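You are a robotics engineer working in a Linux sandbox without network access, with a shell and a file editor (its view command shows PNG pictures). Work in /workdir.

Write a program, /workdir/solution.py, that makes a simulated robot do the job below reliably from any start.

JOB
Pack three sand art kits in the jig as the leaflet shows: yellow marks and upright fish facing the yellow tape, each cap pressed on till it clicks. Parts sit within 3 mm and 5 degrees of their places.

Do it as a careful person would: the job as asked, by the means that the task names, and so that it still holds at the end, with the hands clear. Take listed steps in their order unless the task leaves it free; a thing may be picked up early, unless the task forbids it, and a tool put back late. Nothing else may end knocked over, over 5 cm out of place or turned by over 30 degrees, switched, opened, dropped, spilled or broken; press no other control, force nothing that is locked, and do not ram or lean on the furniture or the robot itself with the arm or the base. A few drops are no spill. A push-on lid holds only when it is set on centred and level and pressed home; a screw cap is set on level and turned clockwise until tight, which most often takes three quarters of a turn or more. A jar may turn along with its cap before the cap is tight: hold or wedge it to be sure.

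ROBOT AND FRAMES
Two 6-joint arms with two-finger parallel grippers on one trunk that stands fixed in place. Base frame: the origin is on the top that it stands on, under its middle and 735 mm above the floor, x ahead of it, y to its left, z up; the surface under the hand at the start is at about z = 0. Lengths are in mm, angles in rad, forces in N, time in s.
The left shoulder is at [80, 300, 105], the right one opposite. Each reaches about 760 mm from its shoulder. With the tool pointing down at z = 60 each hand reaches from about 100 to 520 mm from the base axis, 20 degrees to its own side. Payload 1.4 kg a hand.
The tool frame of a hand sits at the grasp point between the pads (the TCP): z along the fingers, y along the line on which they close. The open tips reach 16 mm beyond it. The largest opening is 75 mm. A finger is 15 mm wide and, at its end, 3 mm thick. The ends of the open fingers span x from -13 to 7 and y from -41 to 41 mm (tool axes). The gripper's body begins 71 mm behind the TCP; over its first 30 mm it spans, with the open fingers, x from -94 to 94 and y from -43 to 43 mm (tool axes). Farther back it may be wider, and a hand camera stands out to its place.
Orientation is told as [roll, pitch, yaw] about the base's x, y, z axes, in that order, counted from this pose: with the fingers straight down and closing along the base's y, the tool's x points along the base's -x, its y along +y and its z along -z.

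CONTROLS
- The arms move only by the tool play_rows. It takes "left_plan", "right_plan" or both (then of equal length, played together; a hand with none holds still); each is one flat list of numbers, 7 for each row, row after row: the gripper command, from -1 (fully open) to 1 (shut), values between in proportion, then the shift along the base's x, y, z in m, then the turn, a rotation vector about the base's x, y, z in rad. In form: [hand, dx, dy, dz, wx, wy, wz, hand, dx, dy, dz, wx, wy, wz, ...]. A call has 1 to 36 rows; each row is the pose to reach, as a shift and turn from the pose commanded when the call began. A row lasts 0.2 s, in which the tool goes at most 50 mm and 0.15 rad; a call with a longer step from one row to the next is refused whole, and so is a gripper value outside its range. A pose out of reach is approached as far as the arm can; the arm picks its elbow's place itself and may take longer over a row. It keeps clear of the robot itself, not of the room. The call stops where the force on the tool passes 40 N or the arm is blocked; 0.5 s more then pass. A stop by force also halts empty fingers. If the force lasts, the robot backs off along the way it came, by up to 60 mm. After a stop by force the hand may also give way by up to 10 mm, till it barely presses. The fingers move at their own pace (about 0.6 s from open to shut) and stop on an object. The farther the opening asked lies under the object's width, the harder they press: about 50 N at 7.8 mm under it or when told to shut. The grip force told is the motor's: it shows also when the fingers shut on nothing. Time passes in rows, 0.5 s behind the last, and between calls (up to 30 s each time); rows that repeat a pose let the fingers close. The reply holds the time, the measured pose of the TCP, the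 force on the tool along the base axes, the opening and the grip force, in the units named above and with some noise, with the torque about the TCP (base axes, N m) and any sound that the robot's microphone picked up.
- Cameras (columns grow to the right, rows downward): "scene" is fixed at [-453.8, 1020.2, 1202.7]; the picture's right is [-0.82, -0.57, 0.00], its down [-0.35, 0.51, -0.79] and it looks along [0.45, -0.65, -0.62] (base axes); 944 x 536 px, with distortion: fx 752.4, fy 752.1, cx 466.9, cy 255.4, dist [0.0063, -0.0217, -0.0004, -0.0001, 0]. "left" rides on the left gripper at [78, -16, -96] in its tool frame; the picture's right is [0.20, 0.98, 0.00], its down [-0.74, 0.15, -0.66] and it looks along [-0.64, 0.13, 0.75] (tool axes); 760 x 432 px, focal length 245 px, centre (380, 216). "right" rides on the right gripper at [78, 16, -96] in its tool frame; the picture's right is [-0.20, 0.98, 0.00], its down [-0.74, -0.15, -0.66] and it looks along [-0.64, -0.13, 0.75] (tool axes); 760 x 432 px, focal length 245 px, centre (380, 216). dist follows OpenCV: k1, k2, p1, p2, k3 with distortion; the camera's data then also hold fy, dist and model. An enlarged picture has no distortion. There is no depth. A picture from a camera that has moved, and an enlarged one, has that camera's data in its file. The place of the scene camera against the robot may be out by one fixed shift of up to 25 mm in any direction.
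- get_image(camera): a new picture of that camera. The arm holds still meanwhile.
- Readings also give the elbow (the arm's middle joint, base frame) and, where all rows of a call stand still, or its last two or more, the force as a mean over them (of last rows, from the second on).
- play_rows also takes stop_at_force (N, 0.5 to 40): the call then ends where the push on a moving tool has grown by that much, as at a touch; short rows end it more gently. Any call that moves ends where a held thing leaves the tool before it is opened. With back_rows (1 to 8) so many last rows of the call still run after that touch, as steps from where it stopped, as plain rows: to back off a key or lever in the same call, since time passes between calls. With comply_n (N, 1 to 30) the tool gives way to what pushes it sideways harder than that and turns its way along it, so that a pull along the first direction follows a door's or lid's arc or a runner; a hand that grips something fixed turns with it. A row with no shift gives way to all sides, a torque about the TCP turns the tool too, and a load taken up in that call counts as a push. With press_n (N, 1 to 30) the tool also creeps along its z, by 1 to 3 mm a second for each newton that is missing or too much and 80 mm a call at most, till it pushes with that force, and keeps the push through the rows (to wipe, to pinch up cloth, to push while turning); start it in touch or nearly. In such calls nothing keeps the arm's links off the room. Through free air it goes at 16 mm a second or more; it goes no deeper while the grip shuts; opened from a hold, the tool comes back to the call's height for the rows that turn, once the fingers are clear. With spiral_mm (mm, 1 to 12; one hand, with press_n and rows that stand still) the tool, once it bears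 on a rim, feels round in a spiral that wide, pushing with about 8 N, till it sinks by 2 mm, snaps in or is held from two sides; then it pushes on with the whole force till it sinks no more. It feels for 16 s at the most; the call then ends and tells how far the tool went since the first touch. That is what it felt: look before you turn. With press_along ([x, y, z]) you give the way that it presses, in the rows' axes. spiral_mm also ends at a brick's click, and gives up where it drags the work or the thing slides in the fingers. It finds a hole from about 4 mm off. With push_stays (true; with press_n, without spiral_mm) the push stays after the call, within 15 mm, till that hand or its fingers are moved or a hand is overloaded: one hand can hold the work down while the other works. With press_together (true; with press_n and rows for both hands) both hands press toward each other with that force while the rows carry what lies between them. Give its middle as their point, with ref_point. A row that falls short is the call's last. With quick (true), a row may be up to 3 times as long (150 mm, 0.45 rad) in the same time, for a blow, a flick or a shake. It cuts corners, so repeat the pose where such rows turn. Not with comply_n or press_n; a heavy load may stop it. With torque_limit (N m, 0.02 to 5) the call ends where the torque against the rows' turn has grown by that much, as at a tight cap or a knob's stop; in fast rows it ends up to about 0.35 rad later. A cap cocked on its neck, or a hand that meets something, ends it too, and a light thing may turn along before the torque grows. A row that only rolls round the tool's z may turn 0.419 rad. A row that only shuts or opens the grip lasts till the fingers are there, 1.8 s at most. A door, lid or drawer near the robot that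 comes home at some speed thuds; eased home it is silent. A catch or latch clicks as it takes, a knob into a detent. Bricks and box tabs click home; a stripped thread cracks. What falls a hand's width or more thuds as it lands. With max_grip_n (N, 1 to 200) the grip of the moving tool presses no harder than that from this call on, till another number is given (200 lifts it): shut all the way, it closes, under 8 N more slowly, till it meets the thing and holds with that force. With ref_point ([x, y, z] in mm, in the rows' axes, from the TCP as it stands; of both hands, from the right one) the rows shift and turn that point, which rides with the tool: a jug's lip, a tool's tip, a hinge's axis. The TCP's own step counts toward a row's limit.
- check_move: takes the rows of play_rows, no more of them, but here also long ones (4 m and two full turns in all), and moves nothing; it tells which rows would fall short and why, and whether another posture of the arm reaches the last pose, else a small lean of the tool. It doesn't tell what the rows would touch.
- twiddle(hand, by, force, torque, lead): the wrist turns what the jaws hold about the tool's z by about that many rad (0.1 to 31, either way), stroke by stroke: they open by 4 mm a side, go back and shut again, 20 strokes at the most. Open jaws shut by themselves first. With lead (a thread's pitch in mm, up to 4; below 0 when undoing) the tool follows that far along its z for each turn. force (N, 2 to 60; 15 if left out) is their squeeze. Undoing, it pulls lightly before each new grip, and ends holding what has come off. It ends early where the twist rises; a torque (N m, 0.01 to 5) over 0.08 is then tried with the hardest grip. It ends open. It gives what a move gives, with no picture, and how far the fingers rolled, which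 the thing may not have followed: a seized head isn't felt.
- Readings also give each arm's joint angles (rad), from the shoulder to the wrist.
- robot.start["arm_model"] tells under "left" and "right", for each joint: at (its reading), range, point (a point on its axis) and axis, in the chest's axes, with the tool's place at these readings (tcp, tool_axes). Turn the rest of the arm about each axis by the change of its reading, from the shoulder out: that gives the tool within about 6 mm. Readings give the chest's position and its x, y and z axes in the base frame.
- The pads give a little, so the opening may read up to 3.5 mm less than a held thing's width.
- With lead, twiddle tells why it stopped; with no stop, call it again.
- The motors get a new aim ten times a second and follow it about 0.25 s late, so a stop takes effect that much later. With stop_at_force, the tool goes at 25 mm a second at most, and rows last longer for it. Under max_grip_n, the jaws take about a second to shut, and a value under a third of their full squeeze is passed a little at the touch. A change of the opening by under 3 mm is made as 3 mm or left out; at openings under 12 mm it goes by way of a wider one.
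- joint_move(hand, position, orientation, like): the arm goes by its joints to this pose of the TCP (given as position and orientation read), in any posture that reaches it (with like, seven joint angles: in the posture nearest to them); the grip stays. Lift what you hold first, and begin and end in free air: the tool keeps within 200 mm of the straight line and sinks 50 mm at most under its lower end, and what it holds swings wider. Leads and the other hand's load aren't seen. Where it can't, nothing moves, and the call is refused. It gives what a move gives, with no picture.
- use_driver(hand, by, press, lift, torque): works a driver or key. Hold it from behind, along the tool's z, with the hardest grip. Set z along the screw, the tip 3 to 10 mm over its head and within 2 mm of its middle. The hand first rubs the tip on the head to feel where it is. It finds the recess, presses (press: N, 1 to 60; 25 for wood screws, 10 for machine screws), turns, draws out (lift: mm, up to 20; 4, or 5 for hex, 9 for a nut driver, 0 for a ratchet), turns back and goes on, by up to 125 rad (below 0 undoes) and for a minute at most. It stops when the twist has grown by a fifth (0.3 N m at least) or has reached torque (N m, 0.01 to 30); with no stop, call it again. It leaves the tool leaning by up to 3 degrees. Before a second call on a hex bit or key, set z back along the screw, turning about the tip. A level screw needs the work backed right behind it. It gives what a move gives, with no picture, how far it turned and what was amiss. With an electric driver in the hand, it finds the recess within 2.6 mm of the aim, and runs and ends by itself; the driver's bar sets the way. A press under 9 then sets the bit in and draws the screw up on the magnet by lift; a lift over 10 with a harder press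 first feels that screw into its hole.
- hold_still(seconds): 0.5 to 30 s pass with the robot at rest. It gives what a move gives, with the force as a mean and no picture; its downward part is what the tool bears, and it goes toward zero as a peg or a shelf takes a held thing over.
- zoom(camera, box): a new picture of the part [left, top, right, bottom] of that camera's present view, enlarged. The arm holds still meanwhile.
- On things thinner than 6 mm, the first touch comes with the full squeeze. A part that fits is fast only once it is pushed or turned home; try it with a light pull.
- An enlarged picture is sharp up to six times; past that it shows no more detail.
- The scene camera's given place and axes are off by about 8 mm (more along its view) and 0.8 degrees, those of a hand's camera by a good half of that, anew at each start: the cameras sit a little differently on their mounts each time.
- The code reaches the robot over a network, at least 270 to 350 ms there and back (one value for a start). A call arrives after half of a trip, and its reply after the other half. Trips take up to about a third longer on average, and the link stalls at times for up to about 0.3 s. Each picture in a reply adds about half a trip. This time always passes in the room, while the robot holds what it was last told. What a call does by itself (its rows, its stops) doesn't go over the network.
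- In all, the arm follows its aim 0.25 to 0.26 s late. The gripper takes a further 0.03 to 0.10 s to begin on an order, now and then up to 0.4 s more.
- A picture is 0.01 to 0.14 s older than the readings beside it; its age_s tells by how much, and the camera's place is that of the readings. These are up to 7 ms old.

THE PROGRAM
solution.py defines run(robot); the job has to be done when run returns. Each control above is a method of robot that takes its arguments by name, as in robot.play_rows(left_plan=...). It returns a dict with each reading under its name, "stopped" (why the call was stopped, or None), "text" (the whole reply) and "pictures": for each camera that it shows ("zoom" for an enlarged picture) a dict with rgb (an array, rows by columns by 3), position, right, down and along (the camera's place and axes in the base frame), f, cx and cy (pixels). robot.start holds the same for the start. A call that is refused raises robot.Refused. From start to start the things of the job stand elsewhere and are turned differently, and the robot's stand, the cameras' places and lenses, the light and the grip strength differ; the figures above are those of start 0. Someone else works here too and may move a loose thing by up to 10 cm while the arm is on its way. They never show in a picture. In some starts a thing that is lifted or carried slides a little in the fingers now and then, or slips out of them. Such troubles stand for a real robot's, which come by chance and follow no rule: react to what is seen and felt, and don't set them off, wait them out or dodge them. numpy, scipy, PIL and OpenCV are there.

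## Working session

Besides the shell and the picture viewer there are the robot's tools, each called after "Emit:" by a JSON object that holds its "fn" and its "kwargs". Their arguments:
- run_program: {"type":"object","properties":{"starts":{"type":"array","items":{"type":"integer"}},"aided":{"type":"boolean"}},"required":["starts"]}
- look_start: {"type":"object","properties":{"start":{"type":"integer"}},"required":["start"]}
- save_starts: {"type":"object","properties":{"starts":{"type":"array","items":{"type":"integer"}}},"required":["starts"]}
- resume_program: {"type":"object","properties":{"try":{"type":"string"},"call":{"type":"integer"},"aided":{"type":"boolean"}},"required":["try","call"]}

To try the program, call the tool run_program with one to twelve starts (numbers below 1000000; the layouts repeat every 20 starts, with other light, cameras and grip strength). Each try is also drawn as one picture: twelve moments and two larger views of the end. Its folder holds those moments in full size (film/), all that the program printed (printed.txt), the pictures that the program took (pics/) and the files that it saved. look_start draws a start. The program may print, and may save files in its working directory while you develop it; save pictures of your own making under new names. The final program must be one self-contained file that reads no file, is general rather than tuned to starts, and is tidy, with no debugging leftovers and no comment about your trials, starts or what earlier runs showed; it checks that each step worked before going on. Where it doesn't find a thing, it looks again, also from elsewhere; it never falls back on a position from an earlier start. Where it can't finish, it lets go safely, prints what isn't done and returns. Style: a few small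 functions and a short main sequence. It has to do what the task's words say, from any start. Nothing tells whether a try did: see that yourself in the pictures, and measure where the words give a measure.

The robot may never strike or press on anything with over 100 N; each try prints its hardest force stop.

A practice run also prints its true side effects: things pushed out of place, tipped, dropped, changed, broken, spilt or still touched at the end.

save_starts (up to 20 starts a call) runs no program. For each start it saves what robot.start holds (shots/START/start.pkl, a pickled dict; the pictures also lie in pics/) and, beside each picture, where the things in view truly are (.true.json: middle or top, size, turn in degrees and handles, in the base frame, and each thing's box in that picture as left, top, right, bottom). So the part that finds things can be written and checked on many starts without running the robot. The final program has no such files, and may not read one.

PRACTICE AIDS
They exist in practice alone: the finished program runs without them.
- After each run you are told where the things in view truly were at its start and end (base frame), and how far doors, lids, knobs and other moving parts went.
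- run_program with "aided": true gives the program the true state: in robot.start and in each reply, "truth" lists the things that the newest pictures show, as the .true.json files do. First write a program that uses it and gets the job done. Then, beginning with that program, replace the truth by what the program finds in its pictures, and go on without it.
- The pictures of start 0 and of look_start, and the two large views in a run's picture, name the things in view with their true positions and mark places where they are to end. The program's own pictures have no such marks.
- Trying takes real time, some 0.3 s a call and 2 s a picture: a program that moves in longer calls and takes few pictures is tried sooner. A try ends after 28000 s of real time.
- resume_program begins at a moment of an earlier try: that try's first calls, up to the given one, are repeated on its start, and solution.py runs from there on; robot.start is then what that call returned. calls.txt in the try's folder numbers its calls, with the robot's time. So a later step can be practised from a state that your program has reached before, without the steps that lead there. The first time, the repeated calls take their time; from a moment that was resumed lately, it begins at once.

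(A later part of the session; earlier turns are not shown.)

```bash
cd /workdir && cat src/g_plan.py src/h_arm.py
```

```text
# ---------------------------------------------------------------- choosing grasps

Seat = namedtuple('Seat', 'parent local depth')    # a part rests here, and is free once risen by depth
HOVER = 17


class Kind:
    """A kind of part and the grasps that suit it: poses of the tool in the part's frame."""

    def __init__(self, name, shape, force, play, tilt, grasps, turns=(0,)):
        self.name, self.shape, self.force, self.tilt = name, shape, force, tilt
        self.turns = np.array([turn('z', angle) for angle in turns])
        pose, width, cost, sees_foot = map(np.array, zip(*grasps))
        part = Obstacles([(shape.boxes, HERE)])
        body = np.vstack([CAMERA_BALLS * (1, 0, 1, 1), BODY_BALLS])
        fits = (part.distance(apply(pose, body[:, :3])) - body[:, 3]).min(1) > 3
        self.pose, self.width, self.cost, self.sees_foot = pose[fits], width[fits], cost[fits], sees_foot[fits]
        self.gap, finger = self.width + play, FINGER_BALLS[:, :3] * (1, 0, 1)
        self.lowest = (apply(self.pose, finger)[..., 2] - FINGER_BALLS[:, 3]).min(1)
        backs = np.arange(20, 140, 5)
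        gaps = part.distance(apply(self.pose[:, None] @ shift(z=-backs), finger)) - FINGER_BALLS[:, 3]
        self.standoff = backs[(gaps.min(2) > 8).argmax(1)]

    def nearest(self, pose):
        """The grasp that is most like this pose of the tool."""
        return separation(self.pose, pose).argmin()

    def sink(self, depth):
        """For each grasp, how deep it brings the part into a seat before the fingers must let go."""
        return np.minimum(depth, self.lowest - 17 if depth > 50 else np.full(len(self.pose), np.inf))

    def shares(self):
        """For each two grasps, from 0 to 1, how freely two hands can hold the part with them at once."""
        balls = np.array([hand_balls(0, gap) for gap in self.gap])
        points = np.concatenate([apply(self.pose @ shift(z=-back), balls[..., :3]) for back in (0, 30)], 1)
        radii, bulky, room = np.tile(balls[..., 3], 2), np.tile(np.arange(balls.shape[1]) < BULK - len(LINK_RADII), 2), []
        for pose, gap in zip(self.pose, self.gap):
            hand, body = Obstacles([(hand_boxes(gap), pose)]), Obstacles([(hand_boxes(gap)[4:], pose)])
            room.append(np.minimum((hand.distance(points) - radii).min(1), (body.distance(points) - radii)[:, bulky].min(1) - 30))
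        return np.clip(np.minimum(room, np.transpose(room)) / 10, 0, 1)


def upright_grasps(sides, width, half, xs, heights, best_height, cost=0):
    """Grasps from above on an upright part; for placing it, its foot must be in the camera's view."""
    for side, x, z, lean in itertools.product(sides, xs, heights, (-45, -30, -22, -15, -7, 0, 7, 15, 22, 30, 37, 45, 60)):
        pose = shift(x, 0, z) @ turn('y', -lean) @ DOWN
        foot = apply(inv(pose), np.array([[-half, 0, 0]]))[0]
        yield (turn('z', side) @ pose, width, cost + abs(lean - 5) / 200 + abs(x) / 250 + abs(z - best_height) / 250,
               3 < np.degrees(np.arctan2(78 - foot[0], foot[2] + 96)) < 30.5)


def other_grasps(axes, width, points, angles, cost=0.1):
    """Grasps that close along the y of these axes, with the fingertips at these points of the part."""
    for side, point, angle in itertools.product((0, 180), points, angles):
        pose = shift(*point) @ axes @ turn('y', angle) @ turn('z', side) @ DOWN @ shift(z=-16)
        yield pose, width, cost + max(abs(angle - np.median(angles)) - 45, 0) / 30, False


FACES, EDGES, HEIGHTS, BELOW = (0, 180), (90, 270), (52, 60, 68, 76, 88, 100), (135, 180, 225)
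CASES = Kind('case', CASE, 40, 24, 5, [
    *upright_grasps(FACES, 23, 47, (-32, -16, 0, 16, 32), (88,), 88),
    *other_grasps(HERE, 19, [(0, 0, 30)], BELOW),
    *other_grasps(HERE, 19, [(17, 0, 40)], (90,)),
    *other_grasps(HERE, 19, [(-17, 0, 40)], (-90,))])
BOARDS = Kind('board', BOARD, 50, 28, 10, [
    *upright_grasps(FACES, 2, 42, (-30, 0, 30), HEIGHTS, 72),
    *other_grasps(HERE, 2, [(0, 0, 26)], BELOW)])
STRIPS = Kind('strip', STRIP, 30, 28, 10, [
    *upright_grasps(FACES, 6, 12, (0,), HEIGHTS, 72),
    *upright_grasps(EDGES, 25, 3, (0,), HEIGHTS, 72, 0.15),
    *other_grasps(HERE, 6, [(0, 0, 24)], (160, 180, 200)),
    *other_grasps(turn('z', 90), 25, [(0, -1.5, 35)], (90,), 1.5),
    *other_grasps(turn('z', 270), 25, [(0, 1.5, 35)], (90,), 1.5)])
STICKS = Kind('stick', STICK, 40, 28, 10, [
    *upright_grasps((0,), 6, 3, (0,), HEIGHTS[:5], 72),
    *other_grasps(HERE, 6, [(0, 0, 24)], (180,)),
    *other_grasps(HERE, 6, [(-1.5, 0, 35)], (90,), 1.5)], range(0, 360, 15))
CAPS = Kind('cap', CAP, 45, 14, 4, [
    *upright_grasps(FACES, 24, 49, (-32, -16, 0, 16, 32), (28,), 28),
    *other_grasps(turn('x', 90), 32.5, [(x, 7, 16.25) for x in (-37, 37)], (-60, -30, -15, 0, 15, 30, 60)),
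    *other_grasps(turn('x', 90) @ turn('z', 90), 36, [(0, 6, 42)], (-30, -15, 0), 0.2),
    *other_grasps(HERE, 24, [(24, 0, 16)], (90, 135)),
    *other_grasps(HERE, 24, [(-24, 0, 16)], (-90, -135))], (0, 180))


def entry(arm, pose, depth, sink, tilt):
    """The pose of a part that is sunk so far in its seat.  At the mouth it leans toward the arm's
    shoulder, which lets the arm reach higher; deeper in, it stands nearly upright."""
    mouth = pose[..., :3, 3] + UP * depth
    axis = np.cross(mouth - arm.joints.origin(), UP)
    angle = np.radians(tilt) * np.interp(sink, np.array([3, 12, 22, 45]) * min(depth / 25, 1), (1, 0.65, 0.3, 0.1))
    step = np.zeros(np.broadcast_shapes(axis.shape[:-1], np.shape(sink)) + (6,))
    step[..., :3], step[..., 3:] = mouth, axis / np.linalg.norm(axis, axis=-1, keepdims=True) * angle[..., None]
    return twist(step) @ shift(z=-np.asarray(sink)) @ shift(*np.moveaxis(-pose[..., :3, 3], -1, 0)) @ pose


def ease(arm, kind, pose, depth, obstacles, tilt=0):
    """For each grasp, from 0 to 1, how easily the arm takes or leaves a part at this pose with it;
    and how the part is best taken to be turned for that."""
    pose, sink = pose @ kind.turns[:, None], kind.sink(depth)
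    low, middle, high = [entry(arm, pose, depth, d, tilt) @ kind.pose for d in (sink, np.minimum(sink, 22), -HOVER)]
    back = shift(z=10) @ low if depth > 50 else low @ shift(z=-kind.standoff)
    joints, margin = arm.solve(np.stack([low, back, high, middle]))
    score = np.minimum(margin.min(0) / 0.12, 1.0) * (sink >= min(depth, 18))
    for gap in np.unique(kind.gap):
        able = (score > 0) & (kind.gap == gap)
        if able.any():
            room = obstacles.clearance(arm, joints[:3, able].reshape(-1, 6), hand_balls(arm.side, gap))
            score[able] = np.minimum(score[able], room.reshape(3, -1).min(0) / 5)
    return np.maximum(score.max(0), 0), score.argmax(0)


def best_route(kind, taking, leaving):
    """The chain of (arm, grasp) that best leads from taking a part to leaving it, and its worth.
    Both tables tell how easy that is for each arm and grasp; each further link is a hand-over."""
    def price(table):
        return np.where(table > 0.05, 1 - table, np.inf)

    ahead, links = [price(leaving * kind.sees_foot) + kind.cost], []
    for _ in range(3):
        totals = price(taking) + np.array(ahead)
        if totals.min() < 0.5 * len(ahead):
            break
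        options = price(kind.shares) + ahead[-1][::-1, None] + 0.5
        links.append(options.argmin(2))
        ahead.append(options.min(2) + kind.cost / 2)
    totals = price(taking) + np.array(ahead)
    count, arm, grasp = np.unravel_index(totals.argmin(), totals.shape)
    route = [(arm, grasp)]
    for link in links[:count][::-1]:
        route.append((1 - route[-1][0], link[route[-1]]))
    return totals.min(), route


def meeting(giver, taker, hold, grasp, backs, obstacles):
    """A pose in free air where one arm can hold a part out and the other can take it."""
    poses = shift(*RNG.uniform((150, -150, 200), (400, 150, 480), (5000, 3)).T)
    poses[:, :3, :3] = Rotation.random(len(poses), random_state=RNG).as_matrix()
    for size in (1, 0.6, 0.3, 0):
        solved = [arm.solve(np.stack([poses @ pose, poses @ pose @ shift(z=-back)]))
                  for arm, pose, back in zip((giver, taker), (hold, grasp), backs)]
        score = np.minimum(solved[0][1], solved[1][1]).min(0)
        best = np.argsort(-score)[:60]
        bodies = []
        for arm, (joints, _) in zip((giver, taker), solved):
            room = obstacles.clearance(arm, joints[:, best].reshape(-1, 6), hand_balls(arm.side, 60))
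            score[best] = np.minimum(score[best], room.reshape(2, -1).min(0) / 200)
            bodies.append(arm_balls(arm.joints.origin(), joints[0, best], hand_balls(arm.side, 60)))
        for (links, _), (others, radii) in (bodies, bodies[::-1]):
            room = np.linalg.norm(links[:, :len(LINK_RADII), None] - others[:, None], axis=3) - LINK_RADII[:, None] - radii
            score[best] = np.minimum(score[best], (room.min((1, 2)) - 20) / 200)
        best = best[np.argsort(-score[best])[:20]]
        steps = RNG.normal(size=(60, 20, 6)) * size * (50, 50, 50, 0.3, 0.3, 0.3)
        poses = np.vstack([poses[best], *(poses[best] @ twist(steps))])
    return poses[0], score[best[0]]


# ---------------------------------------------------------------- an arm

SLOP = spread(HERE, 1.3, 0.5)    # what the joints' errors leave unexplained of the tool's pose
REST = np.array([0, -0.3, 1.05, 0.45, 0, 0])
Hold = namedtuple('Hold', 'part kind grasp gap')


class Arm:
    def __init__(self, cell, name, side):
        self.cell, self.name, self.side = cell, name, side
        self.base = np.array([60, 300 * side, 105.0])
        self.joints = Joints(cell.belief, Frame(cell.belief, None, shift(*self.base), spread(HERE, 8, 0)))
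        self.tool = Thing(cell.belief, None, self.joints, HERE, SLOP)
        self.grip, self.hold, self.lead = -1, None, np.zeros(3)
        self.read(cell.robot.start)
        self.camera = Camera(cell.belief, cell.robot, name, self.tool, self.told, spread(HERE, 4, 0.3))

    def read(self, reply):
        self.told = shift(*reply[self.name + '_position']) @ turn('xyz', np.degrees(reply[self.name + '_orientation'])) @ DOWN
        self.gap, self.force = reply[self.name + '_finger_gap'], np.array(reply[self.name + '_contact_force'])
        joints = inverse(self.base, self.told)[0]
        self.tool.fade(np.exp(-np.linalg.norm(joints - self.joints.read)), SLOP)
        self.joints.read, self.tool.shape = joints, fingers(round(self.gap))

    def other(self):
        return self.cell.arms[self.side > 0]

    def posture(self):
        return self.joints.read + self.joints.local

    def solve(self, poses):
        """The postures for poses of the tool, and how far (rad) they keep from the arm's limits."""
        joints, slack = inverse(self.joints.origin(), poses @ inv(self.tool.local))
        read = joints - self.joints.local
        return joints, np.minimum(np.minimum(read - LOWER, UPPER - read).min(-1), slack)

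    def balls(self):
        balls = hand_balls(self.side, self.gap)
        return np.vstack([balls, part_balls(self.hold.part.shape, self.hold.part.local)]) if self.hold else balls

    def body(self):
        """The arm as an obstacle for the other one."""
        tool, places, _ = forward(self.joints.origin(), self.posture())
        links = np.column_stack(arm_balls(self.joints.origin(), self.posture(), np.zeros((0, 4))))
        return Obstacles([(hand_boxes(self.gap), tool)], np.vstack([links, np.c_[np.linspace(*places[1:3], 6), np.full(6, 45)]]))

    def gauge(self, drops=(0,)):
        """A function that tells for postures the room left to the things, and that to the other arm, which may yet drop."""
        def rooms(joints):
            points, radii = arm_balls(self.joints.origin(), joints, balls)
            apart = np.min([other.distance(points + drop * UP) - radii for drop in drops], (0, 2))
            return np.stack([obstacles.clearance(self, joints, balls), apart], 1)

        obstacles, other, balls = self.cell.obstacles(self), self.other().body(), self.balls()
        return rooms

    def shapes(self):
        """The hand and the two long links, which may hide things from a camera."""
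        _, places, axes = forward(self.joints.origin(), self.posture())
        links = shift(*places[1:3].T)
        for link, way in zip(links, np.diff(places[1:4], axis=0) / [[UPPER_ARM], [FOREARM]]):
            link[:3, :3] = np.c_[np.cross(axes[1], way), axes[1], way]
        return [(self.tool.shape, self.tool.world())] + [(LINK, link) for link in links]

    def play(self, steps, **options):
        """Plays rows (shift in mm, turn), and keeps count of how far the command leads the tool."""
        plan = np.c_[np.full(len(steps), self.grip), steps * (1e-3, 1e-3, 1e-3, 1, 1, 1)]
        reply = self.cell.robot.play_rows(**{self.name + '_plan': plan.ravel().tolist()}, **options)
        self.lead = self.lead + steps[-1, :3] + self.told[:3, 3] - reply[self.name + '_position']
        self.cell.snaps += 'snap' in str(reply.get('heard'))
        for arm in self.cell.arms:
            arm.read(reply)
        if self.hold and self.gap < self.hold.gap - max(0.6, self.hold.gap / 4):
            self.hold.part.lose()
            self.hold = None
            raise Setback('a part slipped out of the fingers')
        if reply['stopped']:
            raise Setback(reply['stopped'])

    def push(self, way, rows):
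        self.play(np.linspace(0, np.r_[way, 0, 0, 0], rows + 1)[1:])

    def relax(self):
        """Takes back the command's lead, so that the tool no longer presses."""
        self.push(-self.lead, int(np.linalg.norm(self.lead) / 10) + 1)

    def follow(self, postures, pace=40):
        """Takes the tool through some postures, by at most `pace` mm a row, and tells whether it got there."""
        poses = np.vstack([[self.told], forward(self.base, np.array(postures) - self.joints.local)[0]])
        steps = untwist(inv(poses[:-1]) @ poses[1:])
        lasts = np.maximum(np.linalg.norm(steps[:, :3], axis=1), np.linalg.norm(steps[:, 3:], axis=1) * 330) / pace
        clock = np.r_[0, np.cumsum(lasts + 1e-6)]
        place = np.interp(np.linspace(0, clock[-1], int(clock[-1]) + 2)[1:], clock, np.arange(len(poses)))
        leg = np.minimum(place.astype(int), len(steps) - 1)
        rows, origin = poses[leg] @ twist(steps[leg] * (place - leg)[:, None]), self.told
        for chunk in np.array_split(rows, len(rows) // 24 + 1):
            self.play(np.c_[chunk[:, :3, 3] - origin[:3, 3], untwist(chunk @ inv(origin))[:, 3:]])
            origin = chunk[-1]
            if separation(origin, self.told, 150) > 28:
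                return False
        return True

    def slide(self, *poses, pace=15):
        """Moves the tool straight through some poses nearby."""
        joints, margin = self.solve(np.array(poses))
        if margin.min() < -0.04 or not self.follow(joints, pace):
            raise Setback('a pose is out of reach')

    def travel(self, goal):
        """Goes to a posture, round whatever is in the way; if it is halted, it gives the other arm a wider berth."""
        def free(joints):
            far = np.linalg.norm(joints[:, None] - ends, axis=2)[..., None]
            needed = np.minimum(room + 30 * far, np.maximum(room - 2, 8) + (30, 2 * berth) * np.maximum(far - 0.3, 0))
            return (rooms(joints) > np.minimum(needed.min(1), (18, berth))).all(1)

        for berth in (50, 75, 100):
            ends, rooms = np.array([self.posture(), goal]), self.gauge()
            room = rooms(ends) - 1
            way = find_way(*ends, free)
            if self.follow(way, rooms(way).min(1).clip(12, 40)):
                return
        raise Setback('an arm is held up')

    def reach(self, *poses):
        """Travels to the first of these poses that is easy to reach, or else to the last."""
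        joints, margin = self.solve(np.array(poses))
        easy = (margin > 0.04) & (self.gauge()(joints).min(1) > 6)
        if not easy.any() and margin[-1] < -0.02:
            raise Setback('a pose is out of reach')
        self.travel(joints[easy.argmax() if easy.any() else -1])

    def park(self):
        if abs(self.posture() - REST).max() > 0.2:
            self.travel(REST)

    def aim_at(self, point, distance, sides):
        """Brings the camera to where it sees a point well, clear of the fingers and at best from one of these sides."""
        obstacles, other, rooms = self.cell.obstacles(self), self.other().body(), self.gauge((0, 80))
        joints = RNG.uniform(LOWER + 0.15, UPPER - 0.15, (40000, 6))
        joints[:, 0] = np.arctan2(*(point - self.base)[1::-1]) + joints[:, 0] / 2
        for size in (0.3, 0.2, 0.1, 0):
            cameras = forward(self.joints.origin(), joints)[0] @ self.camera.local
            sight = point - cameras[:, :3, 3]
            far = np.linalg.norm(sight, axis=1)
            x, y, z = np.einsum('nc,nck->kn', sight / far[:, None], cameras[:, :3, :3])
            flaw = (2 * x ** 2 + 5 * (y + 0.38) ** 2 + 5 * (z - 0.92) ** 2 + 8 * np.maximum(y + 0.25, 0)
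                    + 1.5 * abs(np.log(far / distance)) + 2 * (sight @ np.transpose(sides)).min(1) / far)
            best = np.argsort(flaw)[:900]
            rays = point - sight[best, None] * np.linspace(0.15, 0.9, 14)[:, None]
            view = np.minimum(obstacles.distance(rays), other.distance(rays)).min(1)
            room = rooms(joints[best])
            flaw = flaw[best] + np.clip(2 - view / 10, 0, 3) + np.maximum((35, 65) - room, 0).sum(1) / 12
            joints = joints[best[np.argsort(flaw)[:30]]]
            joints = np.vstack([joints, *(joints + RNG.normal(size=(29, 30, 6)) * size)]).clip(LOWER + 0.15, UPPER - 0.15)
        if room[flaw.argmin()].min() < 20:
            raise Setback('no place to look from')
        self.travel(joints[0])

    def set_gap(self, gap, force=200):
        self.grip = float(np.clip(1 - 2 * gap / 75, -1, 1))
        self.play(np.zeros((1, 6)), max_grip_n=force)
```

```bash
cd /workdir && cat src/i_cell.py src/j_survey.py
```

```text
# ---------------------------------------------------------------- the work place

TRUNK = np.reshape([(-150, 48, -48, 48, 0, 70), (-150, 25, -30, 30, 0, 800), (20, 100, 260, 340, 0, 130),
                    (20, 100, -340, -260, 0, 130), (-900, -130, -900, 900, 0, 900), (730, 900, -900, 900, 0, 900)], (-1, 3, 2))
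LOW_AIR = np.reshape((110, 900, -900, 900, 0, 135), (1, 3, 2))


def surroundings(right, left, far):
    """Boxes for what stands round the job's things: baskets and walls beside them, the leaflet behind."""
    beside = np.reshape([(150, 900, -1999, right - 25, 0, 90), (150, 900, left + 40, 1999, 0, 80),
                         (-900, 900, -1999, right - 230, 0, 900), (-900, 900, left + 400, 1999, 0, 900)], (-1, 3, 2))
    return [(beside, HERE), (np.reshape((0, 300, right + 60, left - 120, 0, 305), (1, 3, 2)), shift(far) @ turn('y', 30))]


def level_doubt(pose, mm, degrees, rise=0.0, tilt=0.0):
    """The doubt of a thing that may have slid and turned on the table."""
    return spread(inv(pose) @ shift(*pose[:3, 3]), (mm, mm, rise), (tilt, tilt, degrees))


def turned_round(shape, pose):
    """The pose in which a thing's main body lies just the same, but the other way round."""
    middle = shift(*apply(pose, shape.boxes[:1].mean(2))[0])
    return middle @ turn('z', 180) @ inv(middle) @ pose


class Cell:
    """The robot and all that it knows of the table."""

    def __init__(self, robot):
        self.robot, self.belief, self.things, self.failures, self.snaps = robot, Belief(), [], [], 0
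        self.keep_out = surroundings(-520, 560, 400) + surroundings(min(robot.start['right_position'][1] + 130, -200), 300, 400)
        self.arms = [Arm(self, 'left', 1), Arm(self, 'right', -1)]
        self.scene = Camera(self.belief, robot, 'scene', None, HERE, spread(HERE, 15, 0.8))
        self.probe = Thing(self.belief, None, None, HERE, np.zeros((6, 6)))
        self.rig = list(self.belief.frames)
        self.mistrust = 0    # how far pictures and setbacks speak against what was learnt of the rig

    def forget(self):
        """Drops what was learnt of the arms and cameras, and where the jig, the rack and the tray stand."""
        for frame in self.rig:
            frame.put(*frame.first)
        for thing in self.all(JIG, RACK, TRAY):
            thing.lose()
        self.mistrust = 0

    def add(self, shape, parent=None, local=NOWHERE, doubt=np.zeros((6, 6)), depth=0):
        self.things.append(Thing(self.belief, shape, parent, local, doubt, depth))
        return self.things[-1]

    def all(self, *shapes):
        return [thing for thing in self.things if thing.shape in shapes]

    def obstacles(self, arm=None, but=()):
        """The things that a moving arm must keep clear of; with no arm given, only what stands on the table."""
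        tools = [other.tool for other in self.arms if arm in (other, None)]
        boxes = [(thing.shape.boxes, thing.world()) for thing in self.things if thing not in but and thing.parent not in tools]
        unsure = any(thing.lost() for thing in self.things) and arm and arm.told[2, 3] > 170
        return Obstacles(boxes + [(TRUNK, HERE)] + self.keep_out + [(LOW_AIR, HERE)] * bool(unsure))

    def riders(self, thing):
        return [(rider.shape, inv(thing.world()) @ rider.world()) for rider in self.things if rider.rides(thing)]

    def measure(self, view, thing, stand_in=None, tries=3):
        """Fits a thing to a view, near to where it, or a stand-in, is believed to be."""
        view.pose, frame = view.camera.world(), stand_in or thing
        others = [(other.shape, other.world()) for other in self.things if other is not thing and not other.rides(thing)]
        others += [shape for arm in self.arms for shape in arm.shapes()[arm.tool is thing:]]
        return fit(view, thing.shape, self.riders(thing), frame.world(), others, self.belief.doubt(frame, view.camera), tries)

    def observe(self, view, thing, least=0.3):
        """Learns a thing's pose from a view, and tells whether the view shows it."""
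        found = self.measure(view, thing)
        if found.merit > least:
            self.belief.learn(thing, view.camera, found)
        return found.merit > least

    def track(self, view, thing, doubt, swings=()):
        """Observes a thing that has probably stayed in place, but may have shifted within this doubt,
        and swung about its parent's y by one of these angles; gives the best fit."""
        best, swung = self.measure(view, thing), None
        least = max(best.merit + 0.12, 0.4)
        for swing in (0, *swings):
            if best.merit < (0.5 if swing else 0.7):
                self.probe.put(thing.parent, turn('y', swing) @ thing.local, doubt)
                found = self.measure(view, thing, self.probe)
                if found.merit > max(least + 0.1 * bool(swing), best.merit):
                    best, swung = found, self.probe.local
        if swung is not None:
            thing.local = swung
            thing.loosen(doubt)
        if best.merit > 0.25:
            self.belief.learn(thing, view.camera, best)
        return best

    def look(self, arm):
        """Takes a picture and brings the jig, rack and tray, and with them the arm, up to date."""
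        view = arm.camera.picture()
        for thing in self.all(JIG, RACK, TRAY):
            thing.loosen(level_doubt(thing.world(), 0.4, 0.1))
            marks = apply(inv(arm.camera.world()) @ thing.world(), thing.shape.marks)
            doubt = np.linalg.norm(self.belief.doubt(thing, arm.camera)[:3])
            if doubt < 70 and (view.shows(marks) & (dot(marks, marks) < 600 ** 2)).mean() > 0.7:
                found = self.measure(view, thing, tries=3 + int(doubt / 6))
                if found.merit > np.interp(doubt, (10, 25), (0.45, 0.6)):
                    self.mistrust = max(self.mistrust, self.belief.learn(thing, view.camera, found))
        return view

    def overview(self, point, arm=None):
        """A view of a place from above, by the given hand or else by the nearer one."""
        arm = arm or self.arms[int(point[1] < 0)]
        arm.other().park()
        arm.aim_at(np.r_[point[:2], 0], 350, [UP])
        view = self.look(arm)
        self.observe(view, arm.tool, 0.4)
        return view

    def find(self, view, thing, rests, area, sure):
        """Searches a view for a thing that lies anywhere in an area, and tells whether it was found.
        Only what is found for sure is learnt from; else a glimpse will do."""
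        def vacant(poses):
            return taken.distance(apply(poses, thing.shape.bounds.mean(1)[None]))[..., 0] > thing.shape.bounds[1, 1] / 3

        def trial(pose, tries):
            pose = turned_round(thing.shape, pose) if pose[:3, 0] @ thing.heading < 0 else pose
            self.probe.put(None, pose, level_doubt(pose, np.ptp(thing.shape.bounds, axis=1).max() / 25, 5, *rests.uneven))
            found = self.measure(view, thing, self.probe, tries)
            return found.merit * np.sqrt(found.share) * vacant(found.pose), pose, found

        def evidence(trial):
            return trial[0] * trial[2].count ** 0.25

        view.pose = view.camera.world()
        others = [other for other in self.things if other is not thing and (thing.depth or not other.depth)]
        taken = Obstacles([(other.shape.boxes, other.world()) for other in others] + [(TRUNK, HERE)] + self.keep_out * bool(thing.depth))
        guesses = hunt(view, thing.shape.carrying(self.riders(thing)), rests.poses, area, vacant) + [thing.world()] * (not thing.lost())
        trials = sorted([trial(pose, 1) for pose in guesses], key=evidence)
        likely = [pose for _, pose, _ in trials[-3:]]
        trials += [trial(pose, 3) for pose in likely + [turned_round(thing.shape, pose) for pose in likely[-2:]]]
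        merit, pose, found = max(trials, key=evidence, default=(0, None, None))
        if merit < rests.merit * (1 if sure else 0.65):
            return False
        thing.put(None, pose, level_doubt(pose, 60, 20, *rests.uneven))
        if sure:
            self.belief.learn(thing, view.camera, found)
        return True


# ---------------------------------------------------------------- finding the things

TABLE_AREA = (130, 460, -560, 620)
RACK_SLOTS = ((BOARD, -50, (0.8, 1, 0.3), (1.5, 0.3, 0.8)), (STRIP, 33, (1, 1, 0.3), (2.5, 1.5, 3)), (STICK, 85, (1, 1, 0.3), (3, 3, 0)))

# How a thing may lie, give or take some mm in height and degrees in tilt, and how well it must then fit a picture.
Rests = namedtuple('Rests', 'poses uneven merit')
LEVEL, ON_TRAY = Rests([HERE], (0, 0), 0.42), Rests([shift(z=9), shift(z=21) @ turn('x', 90)], (4, 3), 0.6)


def tumbled(shape):
    """How a dropped part may have come to rest: standing, or lying and rolled any way."""
    lying = turn('y', 0 if shape is CAP else 90) @ shift(*-shape.bounds.mean(1))
    poses = [HERE] + [turn('x', roll) @ lying for roll in range(0, 360, 30 if shape is CAP else 90)]
    return Rests([shift(z=5 - apply(pose, shape.marks)[:, 2].min()) @ pose for pose in poses], (5, 10), 0.6 if shape is CAP else 0.5)


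def near(thing, reach):
    return ((thing.last if thing.lost() else thing.world())[:2, 3:] + (-reach, reach)).ravel()


def park(cell):
    for arm in sorted(cell.arms, key=lambda arm: bool(arm.hold)):
        arm.park()


def confirm(cell, thing, rests, reach):
    """Looks from close by where a thing is believed to be, and tells whether it is within reach of that."""
    view = cell.overview(thing.world()[:2, 3])
    if thing.depth:
        view = view.camera.picture(apply(thing.world(), thing.shape.marks * 3))
    return cell.find(view, thing, rests, near(thing, reach), True)


def locate(cell, things, rests, area):
    """Searches an area for lost things, by the scene camera and then by the hands from one place after
    another.  What is glimpsed must also show in a second view from close by."""
    x0, x1, y0, y1 = area
    for attempt in range(10):
        if attempt:
            view = cell.overview(((x0 + x1) / 2, y0 + (y1 - y0) * (0.1 + 0.8 * ((attempt * 0.618 + 0.1) % 1))))
        else:
            view = cell.scene.picture(np.array(list(itertools.product((x0, x1), (y0, y1), (0, 100)))))
        for thing in [thing for thing in things if thing.lost() and cell.find(view, thing, rests, area, False)]:
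            if not confirm(cell, thing, rests, 80):
                thing.lose()
        if not any(thing.lost() for thing in things):
            return
    raise Setback('something of the job is not to be seen')


def calibrate(cell):
    """Finds the jig, the rack and the tray, and learns from them how far the arms are out.
    If the pictures contradict each other, it begins anew."""
    _, rack, tray = fixtures = cell.all(JIG, RACK, TRAY)
    for _ in range(3):
        cell.forget()
        locate(cell, fixtures, LEVEL, TABLE_AREA)
        marks = np.concatenate([apply(thing.world(), thing.shape.marks) for thing in (rack, tray)])
        cell.keep_out = surroundings(marks[:, 1].min(), marks[:, 1].max(), apply(rack.world(), RACK.marks)[:, 0].max())
        for arm in cell.arms[::-1]:
            for thing in sorted(fixtures, key=lambda thing: -arm.side * thing.world()[1, 3])[:2] * 2:
                cell.overview(thing.world()[:2, 3], arm)
        park(cell)
        if cell.mistrust < 3.2:
            return


def survey(cell):
    """Finds all the things of the job."""
    _, rack, tray = [cell.add(shape) for shape in (JIG, RACK, TRAY)]
    for y in ROWS:
        cell.add(CASE, tray, shift(58, y, 11), spread(HERE, (0.8, 0.8, 0.3), (0.5, 0.3, 0.8)), 14)
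        for shape, x, mm, degrees in RACK_SLOTS:
            cell.add(shape, rack, shift(x, y, 12), spread(HERE, mm, degrees), 21.5)
    for arm in cell.arms:
        arm.follow(np.linspace(arm.posture() - (0, 0.35, 0, 0, 0, 0), REST, 20))
    calibrate(cell)
    for thing in cell.all(JIG, RACK, TRAY):
        thing.heading = thing.world()[:3, 0]
    locate(cell, [cell.add(CAP, depth=10) for _ in POCKETS], ON_TRAY, near(tray, 160))


def take_stock(cell, kind):
    """Looks anew for whatever may have been moved or dropped."""
    park(cell)
    if cell.mistrust > 6:
        calibrate(cell)
    loose = [part for part in cell.all(kind.shape) if not part.parent]
    for thing in cell.all(JIG, RACK, TRAY) + loose:
        usual = (ON_TRAY if thing.shape is CAP else tumbled(thing.shape)) if thing in loose else LEVEL
        if thing.lost() or not confirm(cell, thing, usual, 130):
            thing.lose()
            locate(cell, [thing], tumbled(thing.shape) if thing in loose else LEVEL, near(thing, 250))
```

```bash
cd /workdir && cat src/k_act.py; cat devtail.py; cat vt.py
```

```text
# ---------------------------------------------------------------- handling parts

def corners(thing, low=-np.inf, high=np.inf):
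    """The corners of a thing, or of its slice between two heights."""
    bounds = np.vstack([thing.shape.bounds[:2], thing.shape.bounds[2].clip(low, high)])
    return apply(thing.world(), np.array(list(itertools.product(*bounds))))


def slip(part):
    """How a held part may have slid and swung between the pads."""
    return spread(inv(part.local), (5, 0.1, 7), (0.2, 7, 0.2))


def note_hold(arm, part, kind, grasp, local):
    """Notes that a part lies flat between the pads, as near to this pose in the tool's frame as that allows."""
    pose = kind.pose[grasp]
    off = untwist(local @ pose) * (1, 0, 1, 0, 1, 0)
    part.put(arm.tool, twist(off) @ inv(pose), spread(pose, (0.8, 0.3, 0.8), (0.6, 0.8, 0.6)))
    arm.hold = Hold(part, kind, grasp, arm.gap)


def watch(cell, watcher, holder, point):
    """Brings the free hand's camera to where it sees a held part side on, and finds how that sits in the fingers."""
    part, kind, grasp, _ = holder.hold
    note_hold(holder, part, kind, grasp, part.local)
    tool, before = holder.tool.world(), inv(part.local)
    watcher.aim_at(point, 300, [0.8 * side * tool[:3, 1] + 0.6 * UP for side in (-1, 1)])
    cell.observe(cell.look(watcher), holder.tool)
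    view = watcher.camera.picture(np.vstack([corners(part), tool[:3, 3] + np.r_[np.eye(3), -np.eye(3)] * 70]))
    cell.track(view, part, slip(part), (20, -20, 40, -40, 60, -60, 80, -80) if kind is CAPS else ())
    if separation(before, inv(part.local)) > 14:
        holder.hold = holder.hold._replace(grasp=kind.nearest(inv(part.local)))
        raise Setback(f'a {kind.name} has slid in the fingers')


def take(cell, arm, kind, part, grasp, spin):
    """Closes the fingers on a part, guided by the hand's camera."""
    def goal(back):
        return part.world() @ spin @ kind.pose[grasp] @ shift(z=-back)

    width, back = kind.width[grasp], kind.standoff[grasp]
    arm.set_gap(kind.gap[grasp])
    arm.reach(goal(back + 25), goal(back + 12), goal(back))
    view = cell.look(arm)
    if part.parent and not cell.observe(view, part.parent) and part.parent.shape in (RACK, TRAY):
        raise Setback(f'the holder of a {kind.name} is not where it was')
    for step in (back, 10):
        view = arm.camera.picture(corners(part))
        if part.parent:
            seen = cell.observe(view, part, 0.2)
        else:
            seen = cell.track(view, part, level_doubt(part.world(), 6, 6, 2, 2)).merit > 0.25
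        if not seen and not arm.other().hold:
            raise Setback(f'a {kind.name} is not where it was')
        if step == back and not arm.other().hold and arm.solve(shift(z=part.depth + 7) @ goal(0))[1] < 0:
            raise Setback(f'a {kind.name} could not be lifted with this grasp')
        arm.slide(goal(step))
    cell.observe(arm.camera.picture(corners(part)), part)
    arm.slide(goal(4))
    arm.slide(goal(0))
    arm.set_gap(0, kind.force)
    if not max(width - 4.5, 0.5) < arm.gap < width + 3:
        arm.set_gap(kind.gap[grasp])
        arm.slide(goal(back))
        raise Setback(f'the fingers missed a {kind.name}')
    note_hold(arm, part, kind, grasp, inv(arm.tool.world()) @ part.world() @ spin)


def let_go(arm, way=None):
    """Opens the fingers and draws them back, by a step in the tool's frame or else till they are clear."""
    (_, kind, grasp, _), arm.hold = arm.hold, None
    arm.set_gap(kind.gap[grasp])
    arm.slide(arm.tool.world() @ (shift(z=-kind.standoff[grasp]) if way is None else way))


def lifted(cell, arm, holder, point):
    """Whether a rack or tray has come up at this point of it, along with a part that is stuck there."""
    cell.probe.put(None, holder.world(), level_doubt(holder.world(), 4, 2, 8, 5))
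    view = arm.camera.picture()
    if cell.measure(view, holder).merit > 0.6:
        return False
    found = cell.measure(view, holder, cell.probe)
    return found.merit < 0.25 or (found.pose @ inv(holder.world()) @ point)[2] > point[2] + 7


def pick_up(cell, arm, kind, part, grasp, spin):
    """Takes a part and draws it straight up; if it is stuck in its holder, it is put down again."""
    holder, local, foot = part.parent, part.local, part.world()[:, 3]
    take(cell, arm, kind, part, grasp, spin)
    start = arm.tool.world()
    for rise in np.arange(4, part.depth + HOVER + 3, 7):
        if rise < part.depth + 7 or arm.solve(shift(z=rise) @ start)[1] > 0:
            arm.slide(shift(z=rise) @ start, pace=4)
    if holder and holder.shape in (RACK, TRAY):
        holder.loosen(level_doubt(holder.world(), 1.5, 0.7))
        if lifted(cell, arm, holder, foot):
            arm.slide(start, pace=5)
            part.put(holder, local, spread(HERE, 1, 2))
            let_go(arm)
            raise Setback(f'a {kind.name} was stuck in its holder')
    if arm.solve(shift(z=part.depth + HOVER + 15) @ start)[1] > 0.03:
        arm.slide(shift(z=part.depth + HOVER + 15) @ start)


def hand_over(cell, giver, taker, grasp):
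    part, kind, held, _ = giver.hold
    pose, ease = meeting(giver, taker, inv(part.local), kind.pose[grasp], kind.standoff[[held, grasp]] + 25, cell.obstacles())
    if ease < 0.03:
        kind.shares[held, grasp] /= 2
        raise Setback('the hands have no place to meet')
    taker.park()
    giver.reach(pose @ inv(part.local))
    watch(cell, taker, giver, corners(part).mean(0))
    take(cell, taker, kind, part, grasp, HERE)
    let_go(giver, shift(z=-kind.standoff[held] - 20))


class Insertion:
    """Puts the part that an arm holds into a seat, while the other hand's camera watches."""

    def __init__(self, cell, arm, seat, spin):
        self.cell, self.arm, self.watcher, self.seat, self.spin, self.offset = cell, arm, arm.other(), seat, spin, HERE
        self.part, self.kind, self.grasp, _ = arm.hold
        self.deepest = self.kind.sink(seat.depth)[self.grasp]
        for self.tilt in np.linspace(0, self.kind.tilt, 4):
            if arm.solve(self.goal(-HOVER - 8))[1] > 0.08:
                break

    def goal(self, sink):
        pose = self.seat.parent.world() @ self.seat.local @ self.spin @ self.offset
        return entry(self.arm, pose, self.seat.depth, sink, self.tilt) @ inv(self.part.local)

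    def approach(self):
        self.watcher.park()
        self.arm.reach(self.goal(-HOVER - 25), self.goal(-HOVER - 12), self.goal(-HOVER))
        self.cell.observe(self.cell.look(self.arm), self.seat.parent)
        watch(self.cell, self.watcher, self.arm, corners(self.part, high=0).mean(0))
        self.line_up(-HOVER)

    def line_up(self, sink):
        """Holds the part over the seat and finds with both cameras how the two lie to each other."""
        self.arm.slide(self.goal(sink), pace=8)
        self.seat.parent.loosen(level_doubt(self.seat.parent.world(), 0.2, 0.1))
        foot, seen = corners(self.part, high=50), False
        for arm in (self.watcher, self.arm):
            view = arm.camera.picture(np.vstack([foot, foot - UP * 40]))
            seen |= self.cell.observe(view, self.seat.parent)
            if arm is self.watcher:
                self.cell.track(view, self.part, slip(self.part))
            else:
                self.cell.observe(view, self.part)
        if not seen:
            raise Setback(f'the place for a {self.kind.name} is not where it was')

    def lower(self):
        """Lowers the part step by step and tells whether it went in; if it is held up, it is raised again."""
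        sinks = [sink for sink in (-4, 0, 9, 19, 31, 45) if sink < self.deepest - 4] + [self.deepest]
        for step, sink in enumerate(sinks):
            self.arm.slide(self.goal(sink), pace=4)
            lag = ((self.arm.tool.world() - self.goal(sink)) @ self.part.local)[2, 3]
            say('      lag', sink, [], [float(lag)], 'lead', self.arm.lead)
            if lag > 6.5:
                self.arm.push(UP * 3 - self.arm.lead, 4)
                self.arm.slide(*[self.goal(above) for above in sinks[step::-1] if above < sink - lag - 5], self.goal(-HOVER), pace=6)
                return False
        self.arm.relax()
        return True

    def release(self):
        """Lets the part sink to the bottom of its seat, and looks whether it did."""
        hidden = self.seat.depth > 50
        self.part.settle(self.seat)
        let_go(self.arm, shift(*self.arm.tool.world()[2, :3] * 10) if hidden else None)
        for arm in (self.watcher, self.arm):
            found = self.cell.track(arm.camera.picture(corners(self.part)), self.part, spread(HERE, (0.5, 0.5, 15), 0.3))
            if found.merit > 0.2 or found.count < 90 or hidden:
                return
        self.part.lose()
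        raise Setback(f'a {self.kind.name} is not in its place')

    def run(self):
        snaps = self.cell.snaps
        self.approach()
        for _ in range(4):
            say('      poke', untwist(self.offset), 'tilt', self.tilt)
            self.arm.lead = np.zeros(3)
            self.line_up(-8)
            if self.lower():
                self.release()
                self.part.home = self.cell.snaps > snaps if self.kind is CAPS else self.part.proud() < 3
                return
            self.offset = twist(RNG.normal(size=6) * (1, 0.7, 0, 0, 0, 0.012))
        raise Setback(f'a {self.kind.name} would not go in')


def pressing(cell, kind, part, gap):
    """The arm that best presses on the middle of a part's top, and its tool's pose in the part's frame."""
    angles = np.array(list(itertools.product(EDGES if kind is BOARDS else FACES, range(-45, 46, 5), (-8, 0, 8))))
    poses = shift(z=kind.shape.boxes[0, 2, 1]) @ np.array([turn('ZYX', row) for row in angles]) @ DOWN @ shift(z=-16)
    scores = []
    for arm in cell.arms:
        joints, margin = arm.solve(shift(z=[[0], [25]]) @ part.world() @ poses)
        room = cell.obstacles(but=[part]).clearance(arm, joints[1], hand_balls(arm.side, gap))
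        scores.append(np.minimum(margin.min(0) / 0.12, room / 20).clip(max=1) - abs(angles) @ (0, 0.01, 0.04))
    index, best = np.unravel_index((scores + RNG.normal(size=np.shape(scores)) * 0.02).argmax(), np.shape(scores))
    return cell.arms[index], poses[best]


def press(cell, kind, part):
    """Presses a part home with the fingertips.  On a cap they stand astride the tab, and press till it clicks."""
    gap, force, snaps = (14, 31, cell.snaps) if kind is CAPS else (0, 10, cell.snaps)
    arm, pose = pressing(cell, kind, part, gap)
    arm.other().park()
    arm.set_gap(gap)
    arm.reach(*shift(z=[50, 37, 25]) @ part.world() @ pose)
    cell.look(arm)
    for rise in (25, 20, 6):
        cell.observe(arm.camera.picture(corners(part, low=kind.shape.bounds[2, 1] - 50)), part)
        arm.slide(shift(z=rise) @ part.world() @ pose, pace=6)
    above, arm.lead = arm.tool.world(), np.zeros(3)
    while cell.snaps == snaps and (arm.force[2] < force or arm.lead[2] > -15) and arm.lead[2] > -120:
        arm.push(-UP * (8 if arm.force[2] < 20 else 5), 3)
    arm.relax()
    part.home = cell.snaps > snaps or kind is not CAPS
    arm.slide(shift(z=19) @ above, pace=8)
    if not part.home:
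        part.depth, part.seat = part.depth - part.proud(), None
        raise Setback('a cap did not click')
    part.settle(part.seat)


def set_down(cell, arm):
    """Lays the held part on a free spot of the table."""
    part, kind, grasp, _ = arm.hold
    rests = np.array([shift(z=-4) @ pose for pose in tumbled(part.shape).poses])
    spots = twist(RNG.uniform((*TABLE_AREA[::2], 0, 0, 0, -np.pi), (*TABLE_AREA[1::2], 0, 0, 0, np.pi), (4000, 6)))
    poses = spots @ rests[RNG.integers(len(rests), size=len(spots))] @ inv(part.local)
    joints, margin = arm.solve(shift(z=[[0], [30]]) @ poses)
    room = cell.obstacles(arm).clearance(arm, joints[0], hand_balls(arm.side, kind.gap[grasp]))
    best = np.min([margin.min(0) * 200, arm.gauge()(joints[1]).min(1), room + 15], 0).argmax()
    arm.travel(joints[1, best])
    arm.slide(poses[best], pace=5)
    part.put(None, part.world(), spread(HERE, 3, 3))
    let_go(arm)


# ---------------------------------------------------------------- the job

def plan(cell, kind, seats):
    """The part to be packed next, its seat, the route there, and how the part is to be turned at both ends."""
    def tables(thing, pose, depth, tilt, but):
        obstacles = cell.obstacles(but=but)
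        scores, spins = np.array([ease(arm, kind, pose, depth, obstacles, tilt) for arm in cell.arms]).transpose(1, 0, 2)
        for failed, index, grasp in cell.failures:
            if failed is thing:
                scores[index, grasp] /= 2
        return scores, spins.astype(int)

    holders = [arm for arm in cell.arms if arm.hold]
    if holders:
        parts, taking = [holders[0].hold.part], np.zeros((1, 2, 2, len(kind.pose)), int)
        taking[0, 0, cell.arms.index(holders[0]), holders[0].hold.grasp] = 1
    else:
        parts = [part for part in cell.all(kind.shape) if not part.seat]
        taking = [tables(part, part.world(), part.depth, 0, [part]) for part in parts]
    seats = [seat for seat in seats if not any(thing.seat is seat for thing in cell.things)]
    leaving = [tables(seat, seat.parent.world() @ seat.local, seat.depth, kind.tilt,
                      [part for part in parts if part.parent is seat.parent]) for seat in seats]
    routes = [[best_route(kind, start[0], end[0]) for end in leaving] for start in taking]
    costs = np.minimum([[cost for cost, _ in row] for row in routes], 99)
    p, s = min(zip(*linear_sum_assignment(costs)), key=lambda pair: costs[pair] - 50 * parts[pair[0]].rides(cell.all(JIG)[0]))
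    if costs[p, s] == 99:
        cell.failures.clear()
        raise Setback(f'no {kind.name} can be brought to its place')
    route = routes[p][s][1]
    return parts[p], seats[s], route, kind.turns[[taking[p][1][route[0]], leaving[s][1][route[-1]]]]


def advance(cell, kind, seats):
    """Takes the next step with a part: picks it up, hands it over, puts it in or presses it home."""
    for part in cell.all(kind.shape):
        if part.seat and not part.home:
            return press(cell, kind, part)
    part, seat, route, spins = plan(cell, kind, seats)
    arm, holds = cell.arms[route[0][0]], any(arm.hold for arm in cell.arms)
    try:
        if not holds:
            arm.other().park()
            pick_up(cell, arm, kind, part, route[0][1], spins[0])
        elif len(route) > 1:
            hand_over(cell, arm, arm.other(), route[1][1])
        else:
            Insertion(cell, arm, seat, spins[1]).run()
    except Setback:
        cell.failures.append((seat if holds else part, *route[-1 if holds else 0]))
        raise


def unpacked(cell, kind):
    return len(POCKETS) - sum(part.home for part in cell.all(kind.shape))


def pack(cell, kind, seats):
    """Fills the seats with parts of one kind.  For loose parts, and after a setback, the robot first takes stock."""
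    setbacks, unsure = 0, any(not part.parent for part in cell.all(kind.shape))
    while unpacked(cell, kind):
        try:
            if unsure:
                take_stock(cell, kind)
            unsure = False
            advance(cell, kind, seats)
        except Setback:
            setbacks, unsure = setbacks + 1, True
            cell.mistrust += 1
            if setbacks > 12:
                raise


def withdraw(cell):
    """Lays down what is still held, and takes both hands clear."""
    for arm in sorted(cell.arms, key=lambda arm: bool(arm.hold)):
        with contextlib.suppress(Setback, cell.robot.Refused):
            if arm.hold:
                set_down(cell, arm)
            arm.park()


def run(robot):
    cell = Cell(robot)
    contents = {BOARDS: ((0, 5.6, 2), 106), STRIPS: ((-22, -2.73, 2), 106), STICKS: ((28.05, -2.71, 2), 106),
                CAPS: ((0, 0, 93.6), 14.4)}
    try:
        survey(cell)
        pack(cell, CASES, [Seat(cell.all(JIG)[0], shift(x, 0, 10.5), 29.5) for x in POCKETS])
        for kind, (place, depth) in contents.items():
            pack(cell, kind, [Seat(case, shift(*place), depth) for case in cell.all(CASE)])
    except (Setback, robot.Refused) as trouble:
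        missing = [f'{unpacked(cell, kind)} x {kind.name}' for kind in (CASES, *contents) if unpacked(cell, kind)]
        print(f'Gave up: {trouble}.  Not packed: {", ".join(missing)}.')
    withdraw(cell)


# ---- development only
def yaw_of(pose): return np.degrees(np.arctan2(pose[1, 0], pose[0, 0]))
import pickle, time, traceback, sys
np.set_printoptions(precision=2,suppress=True,linewidth=200)
LOG=[];NAMES={id(v):k for k,v in list(globals().items()) if isinstance(v,Shape)}
def nm(s): return NAMES.get(id(s),'fingers')
def gapof(s): return None if id(s) in NAMES else round(2*float(s.quads[8,0,1]))
def ref(s): return nm(s) if id(s) in NAMES else gapof(s)
STATE={'n':0,'out':open('log.txt','w'),'cell':None}
def say(*a): print(*a,file=STATE['out'],flush=True)
class Rec:
    def __init__(s,robot): s.r=robot;s.start=robot.start;s.Refused=robot.Refused
    def __getattr__(s,k):
        def call(**a):
            r=getattr(s.r,k)(**a);STATE['n']+=1;STATE['last']=r
            for p in r.get('pictures',{}).values(): p['n']=STATE['n']
            if 'truth' in r: LOG.append(('truth',STATE['n'],r['truth']))
            if k=='play_rows':
                h='left' if 'left_plan' in a else 'right';pl=np.reshape(a[h+'_plan'],(-1,7))
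                LOG.append(('play',STATE['n'],h,pl,{x:y for x,y in a.items() if 'plan' not in x},{x[len(h)+1:]:y for x,y in r.items() if x.startswith(h)},r['stopped']))
                o={x:y for x,y in a.items() if 'plan' not in x}
                extra={x:y for x,y in r.items() if not x.startswith(('left','right','chest','arm_model')) and x not in('text','pictures','truth','time') and y is not None}
                say(f"#{STATE['n']} t={r['time']:.0f} {h} rows={len(pl)} d={pl[-1,1:4]*1000} p={np.array(r[h+'_position'])} f={np.array(r[h+'_contact_force'])} gap={r[h+'_finger_gap']}",o or '',extra or '')
                if r['stopped'] or 'press_n' in o or 'ound' in r['text'] or 'heard' in r['text']: say('   TEXT',' | '.join(l for l in r['text'].split('\n') if not l.startswith(('left','right','chest','time')))[:600])
            else: say(f"#{STATE['n']} {k}",a)
            return r
        return call
_vi=View.__init__
def _vinit(s,p,c=None):
    _vi(s,p,c);s.n=p.get('n',0);s.told=s.pose.copy()
View.__init__=_vinit
_fit=fit
def fit(view,shape,riders,guess,others,doubt,tries):
    views=[view];f=_fit(view,shape,riders,guess,others,doubt,tries)
    LOG.append(('fit',STATE['n'],[(v.n,v.pose.copy(),v.told[:3,3],v.f,v.centre) for v in views],ref(shape),[(ref(s),p) for s,p in riders],guess,[(ref(s),p.astype(np.float32)) for s,p in others],doubt,tuple(f)))
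    d=untwist(inv(guess)@f.pose);d[3:]=np.degrees(d[3:]);sd=np.sqrt((doubt**2).sum(1));sd[3:]=np.degrees(sd[3:])
    if not STATE.get('quiet'): say(f'    fit[{len(LOG)-1}] {nm(shape)} merit {f.merit:.2f} n {f.count} sh {f.share:.2f} step {d} sd {sd}')
    return f
_find=Cell.find
def _f(s,view,thing,*a):
    STATE['quiet']=1;k=len(LOG);r=_find(s,view,thing,*a);STATE['quiet']=0
    m=sorted([(round(float(l[-1][0]*l[-1][2]**.5),2),i+k) for i,l in enumerate(LOG[k:]) if l[0]=='fit'])[::-1][:4]
    say('    find',view.camera.name,nm(thing.shape),r,m,thing.world()[:3,3],round(yaw_of(thing.world()),1),thing.world()[2,:3]);return r
Cell.find=_f
def _wrap(name):
    f=globals()[name]
    def g(*a,**k):
        say('>>',name,*[getattr(x,'name',None) or (nm(x.shape)+str(x.world()[:3,3].round()) if isinstance(x,Thing) else x if isinstance(x,(int,np.integer)) else '') for x in a]);return f(*a,**k)
    globals()[name]=g
for _n in ('survey','locate','take','put','hand_over','take_stock','press','set_down'):
    if _n in globals(): _wrap(_n)
_ia=Insertion.approach
def _a(s): say('>> put',s.arm.name,s.kind.name,s.grasp);_ia(s)
Insertion.approach=_a
_ci=Cell.__init__
def _c(s,r): STATE['cell']=s;_ci(s,r)
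Cell.__init__=_c
_si=Setback.__init__
def _s(s,*a): STATE.setdefault('sb',[]).append(f"#{STATE['n']} {str(a[0])[:70]}");say('!! SETBACK',*a);_si(s,*a)
Setback.__init__=_s
_run=run
def run(robot):
    t0=time.process_time()
    try: _run(Rec(robot))
    except Exception: print(traceback.format_exc().split('\n')[-2][:150]);traceback.print_exc(file=STATE['out'])
    c=STATE['cell']
    for t in c.things: say('END',nm(t.shape),apply(t.world(),t.shape.bounds.mean(1)[None])[0],round(yaw_of(t.world()),1),t.home)
    for a in c.arms: say('ARM',a.name,np.degrees(a.joints.local),a.joints.origin()-a.base,a.camera.local[:3,3])
    import resource;print('cpu %.0f rss %d'%(time.process_time()-t0,resource.getrusage(0).ru_maxrss/1024),STATE.get('sb',''))
    pickle.dump(LOG,open('log.pkl','wb'))
_tr=Arm.follow
def _t(s,*a,**k):
    r=_tr(s,*a,**k)
    if not r: say('!! HALTED',s.name);STATE.setdefault('sb',[]).append(f"#{STATE['n']} halted")
    return r
Arm.follow=_t
from rep import *
COLOURS.update(yellow=(225,205,85),green=(95,170,115),blue=(90,110,200))
SACH=Shape(block(-12.5, 12.5, 2.2, 3, 0, 110, 'card')+[face for i,p in enumerate('red yellow green blue red green'.split()) for face in block(-8.4,8.4,-2,2.2,5.25+17.5*i,17.25+17.5*i,p)])
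def vote(view, shape, poses, others, least=0.15):
    shape=SACH if shape is STRIP else shape
    others=[(SACH if a is STRIP else a,p) for a,p in others]
    pixels = view.pixels(apply(inv(view.pose) @ poses[poses[:,2,3]>-999], shape.marks)).reshape(-1, 2)
    pixels = RNG.uniform(*np.clip([pixels.min(0), pixels.max(0)], 0, view.size), (8000, 2))
    rays, seen = view.rays(pixels), view.sample(pixels[None], 1, tone)[0]
    first, second = [Backdrop([(shape, pose)] + others, view.pose, rays, 0).cast(rays)[1] for pose in poses]
    nearer = np.linalg.norm(seen - first, axis=1) < np.linalg.norm(seen - second, axis=1)
    votes = (2 * nearer - 1)[np.linalg.norm(first - second, axis=1) > least]
    return round(float(votes.sum() / (len(votes) + 50)),2),len(votes)
if __name__=='__main__':
  ex=[('019_start14',1616,1),('020_start21',1540,1),('021_start30',757,1),('021_start30',1040,1),('021_start32',1923,1),('021_start34',1151,1),('021_start34',1591,1),('021_start47',1163,0),('021_start47',1169,1),('021_start48',1099,0),('021_start48',1105,0),('021_start48',1137,0),('021_start48',2010,1)]
  for name,k,t in ex:
    r=Run(name);v,s,_,g,o,d,f=r.get(k);j=k-1
    while r.log[j-1][0]=='fit' and r.log[j-1][3]==r.log[k][3]: j-=1
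    base=r.get(j)[-1]
    print(name,k,r.log[k][3],'real' if t else 'FALSE',[vote(v[0],s,np.array([f.pose,base.pose]),o,x) for x in (.1,.15,.3)])
```

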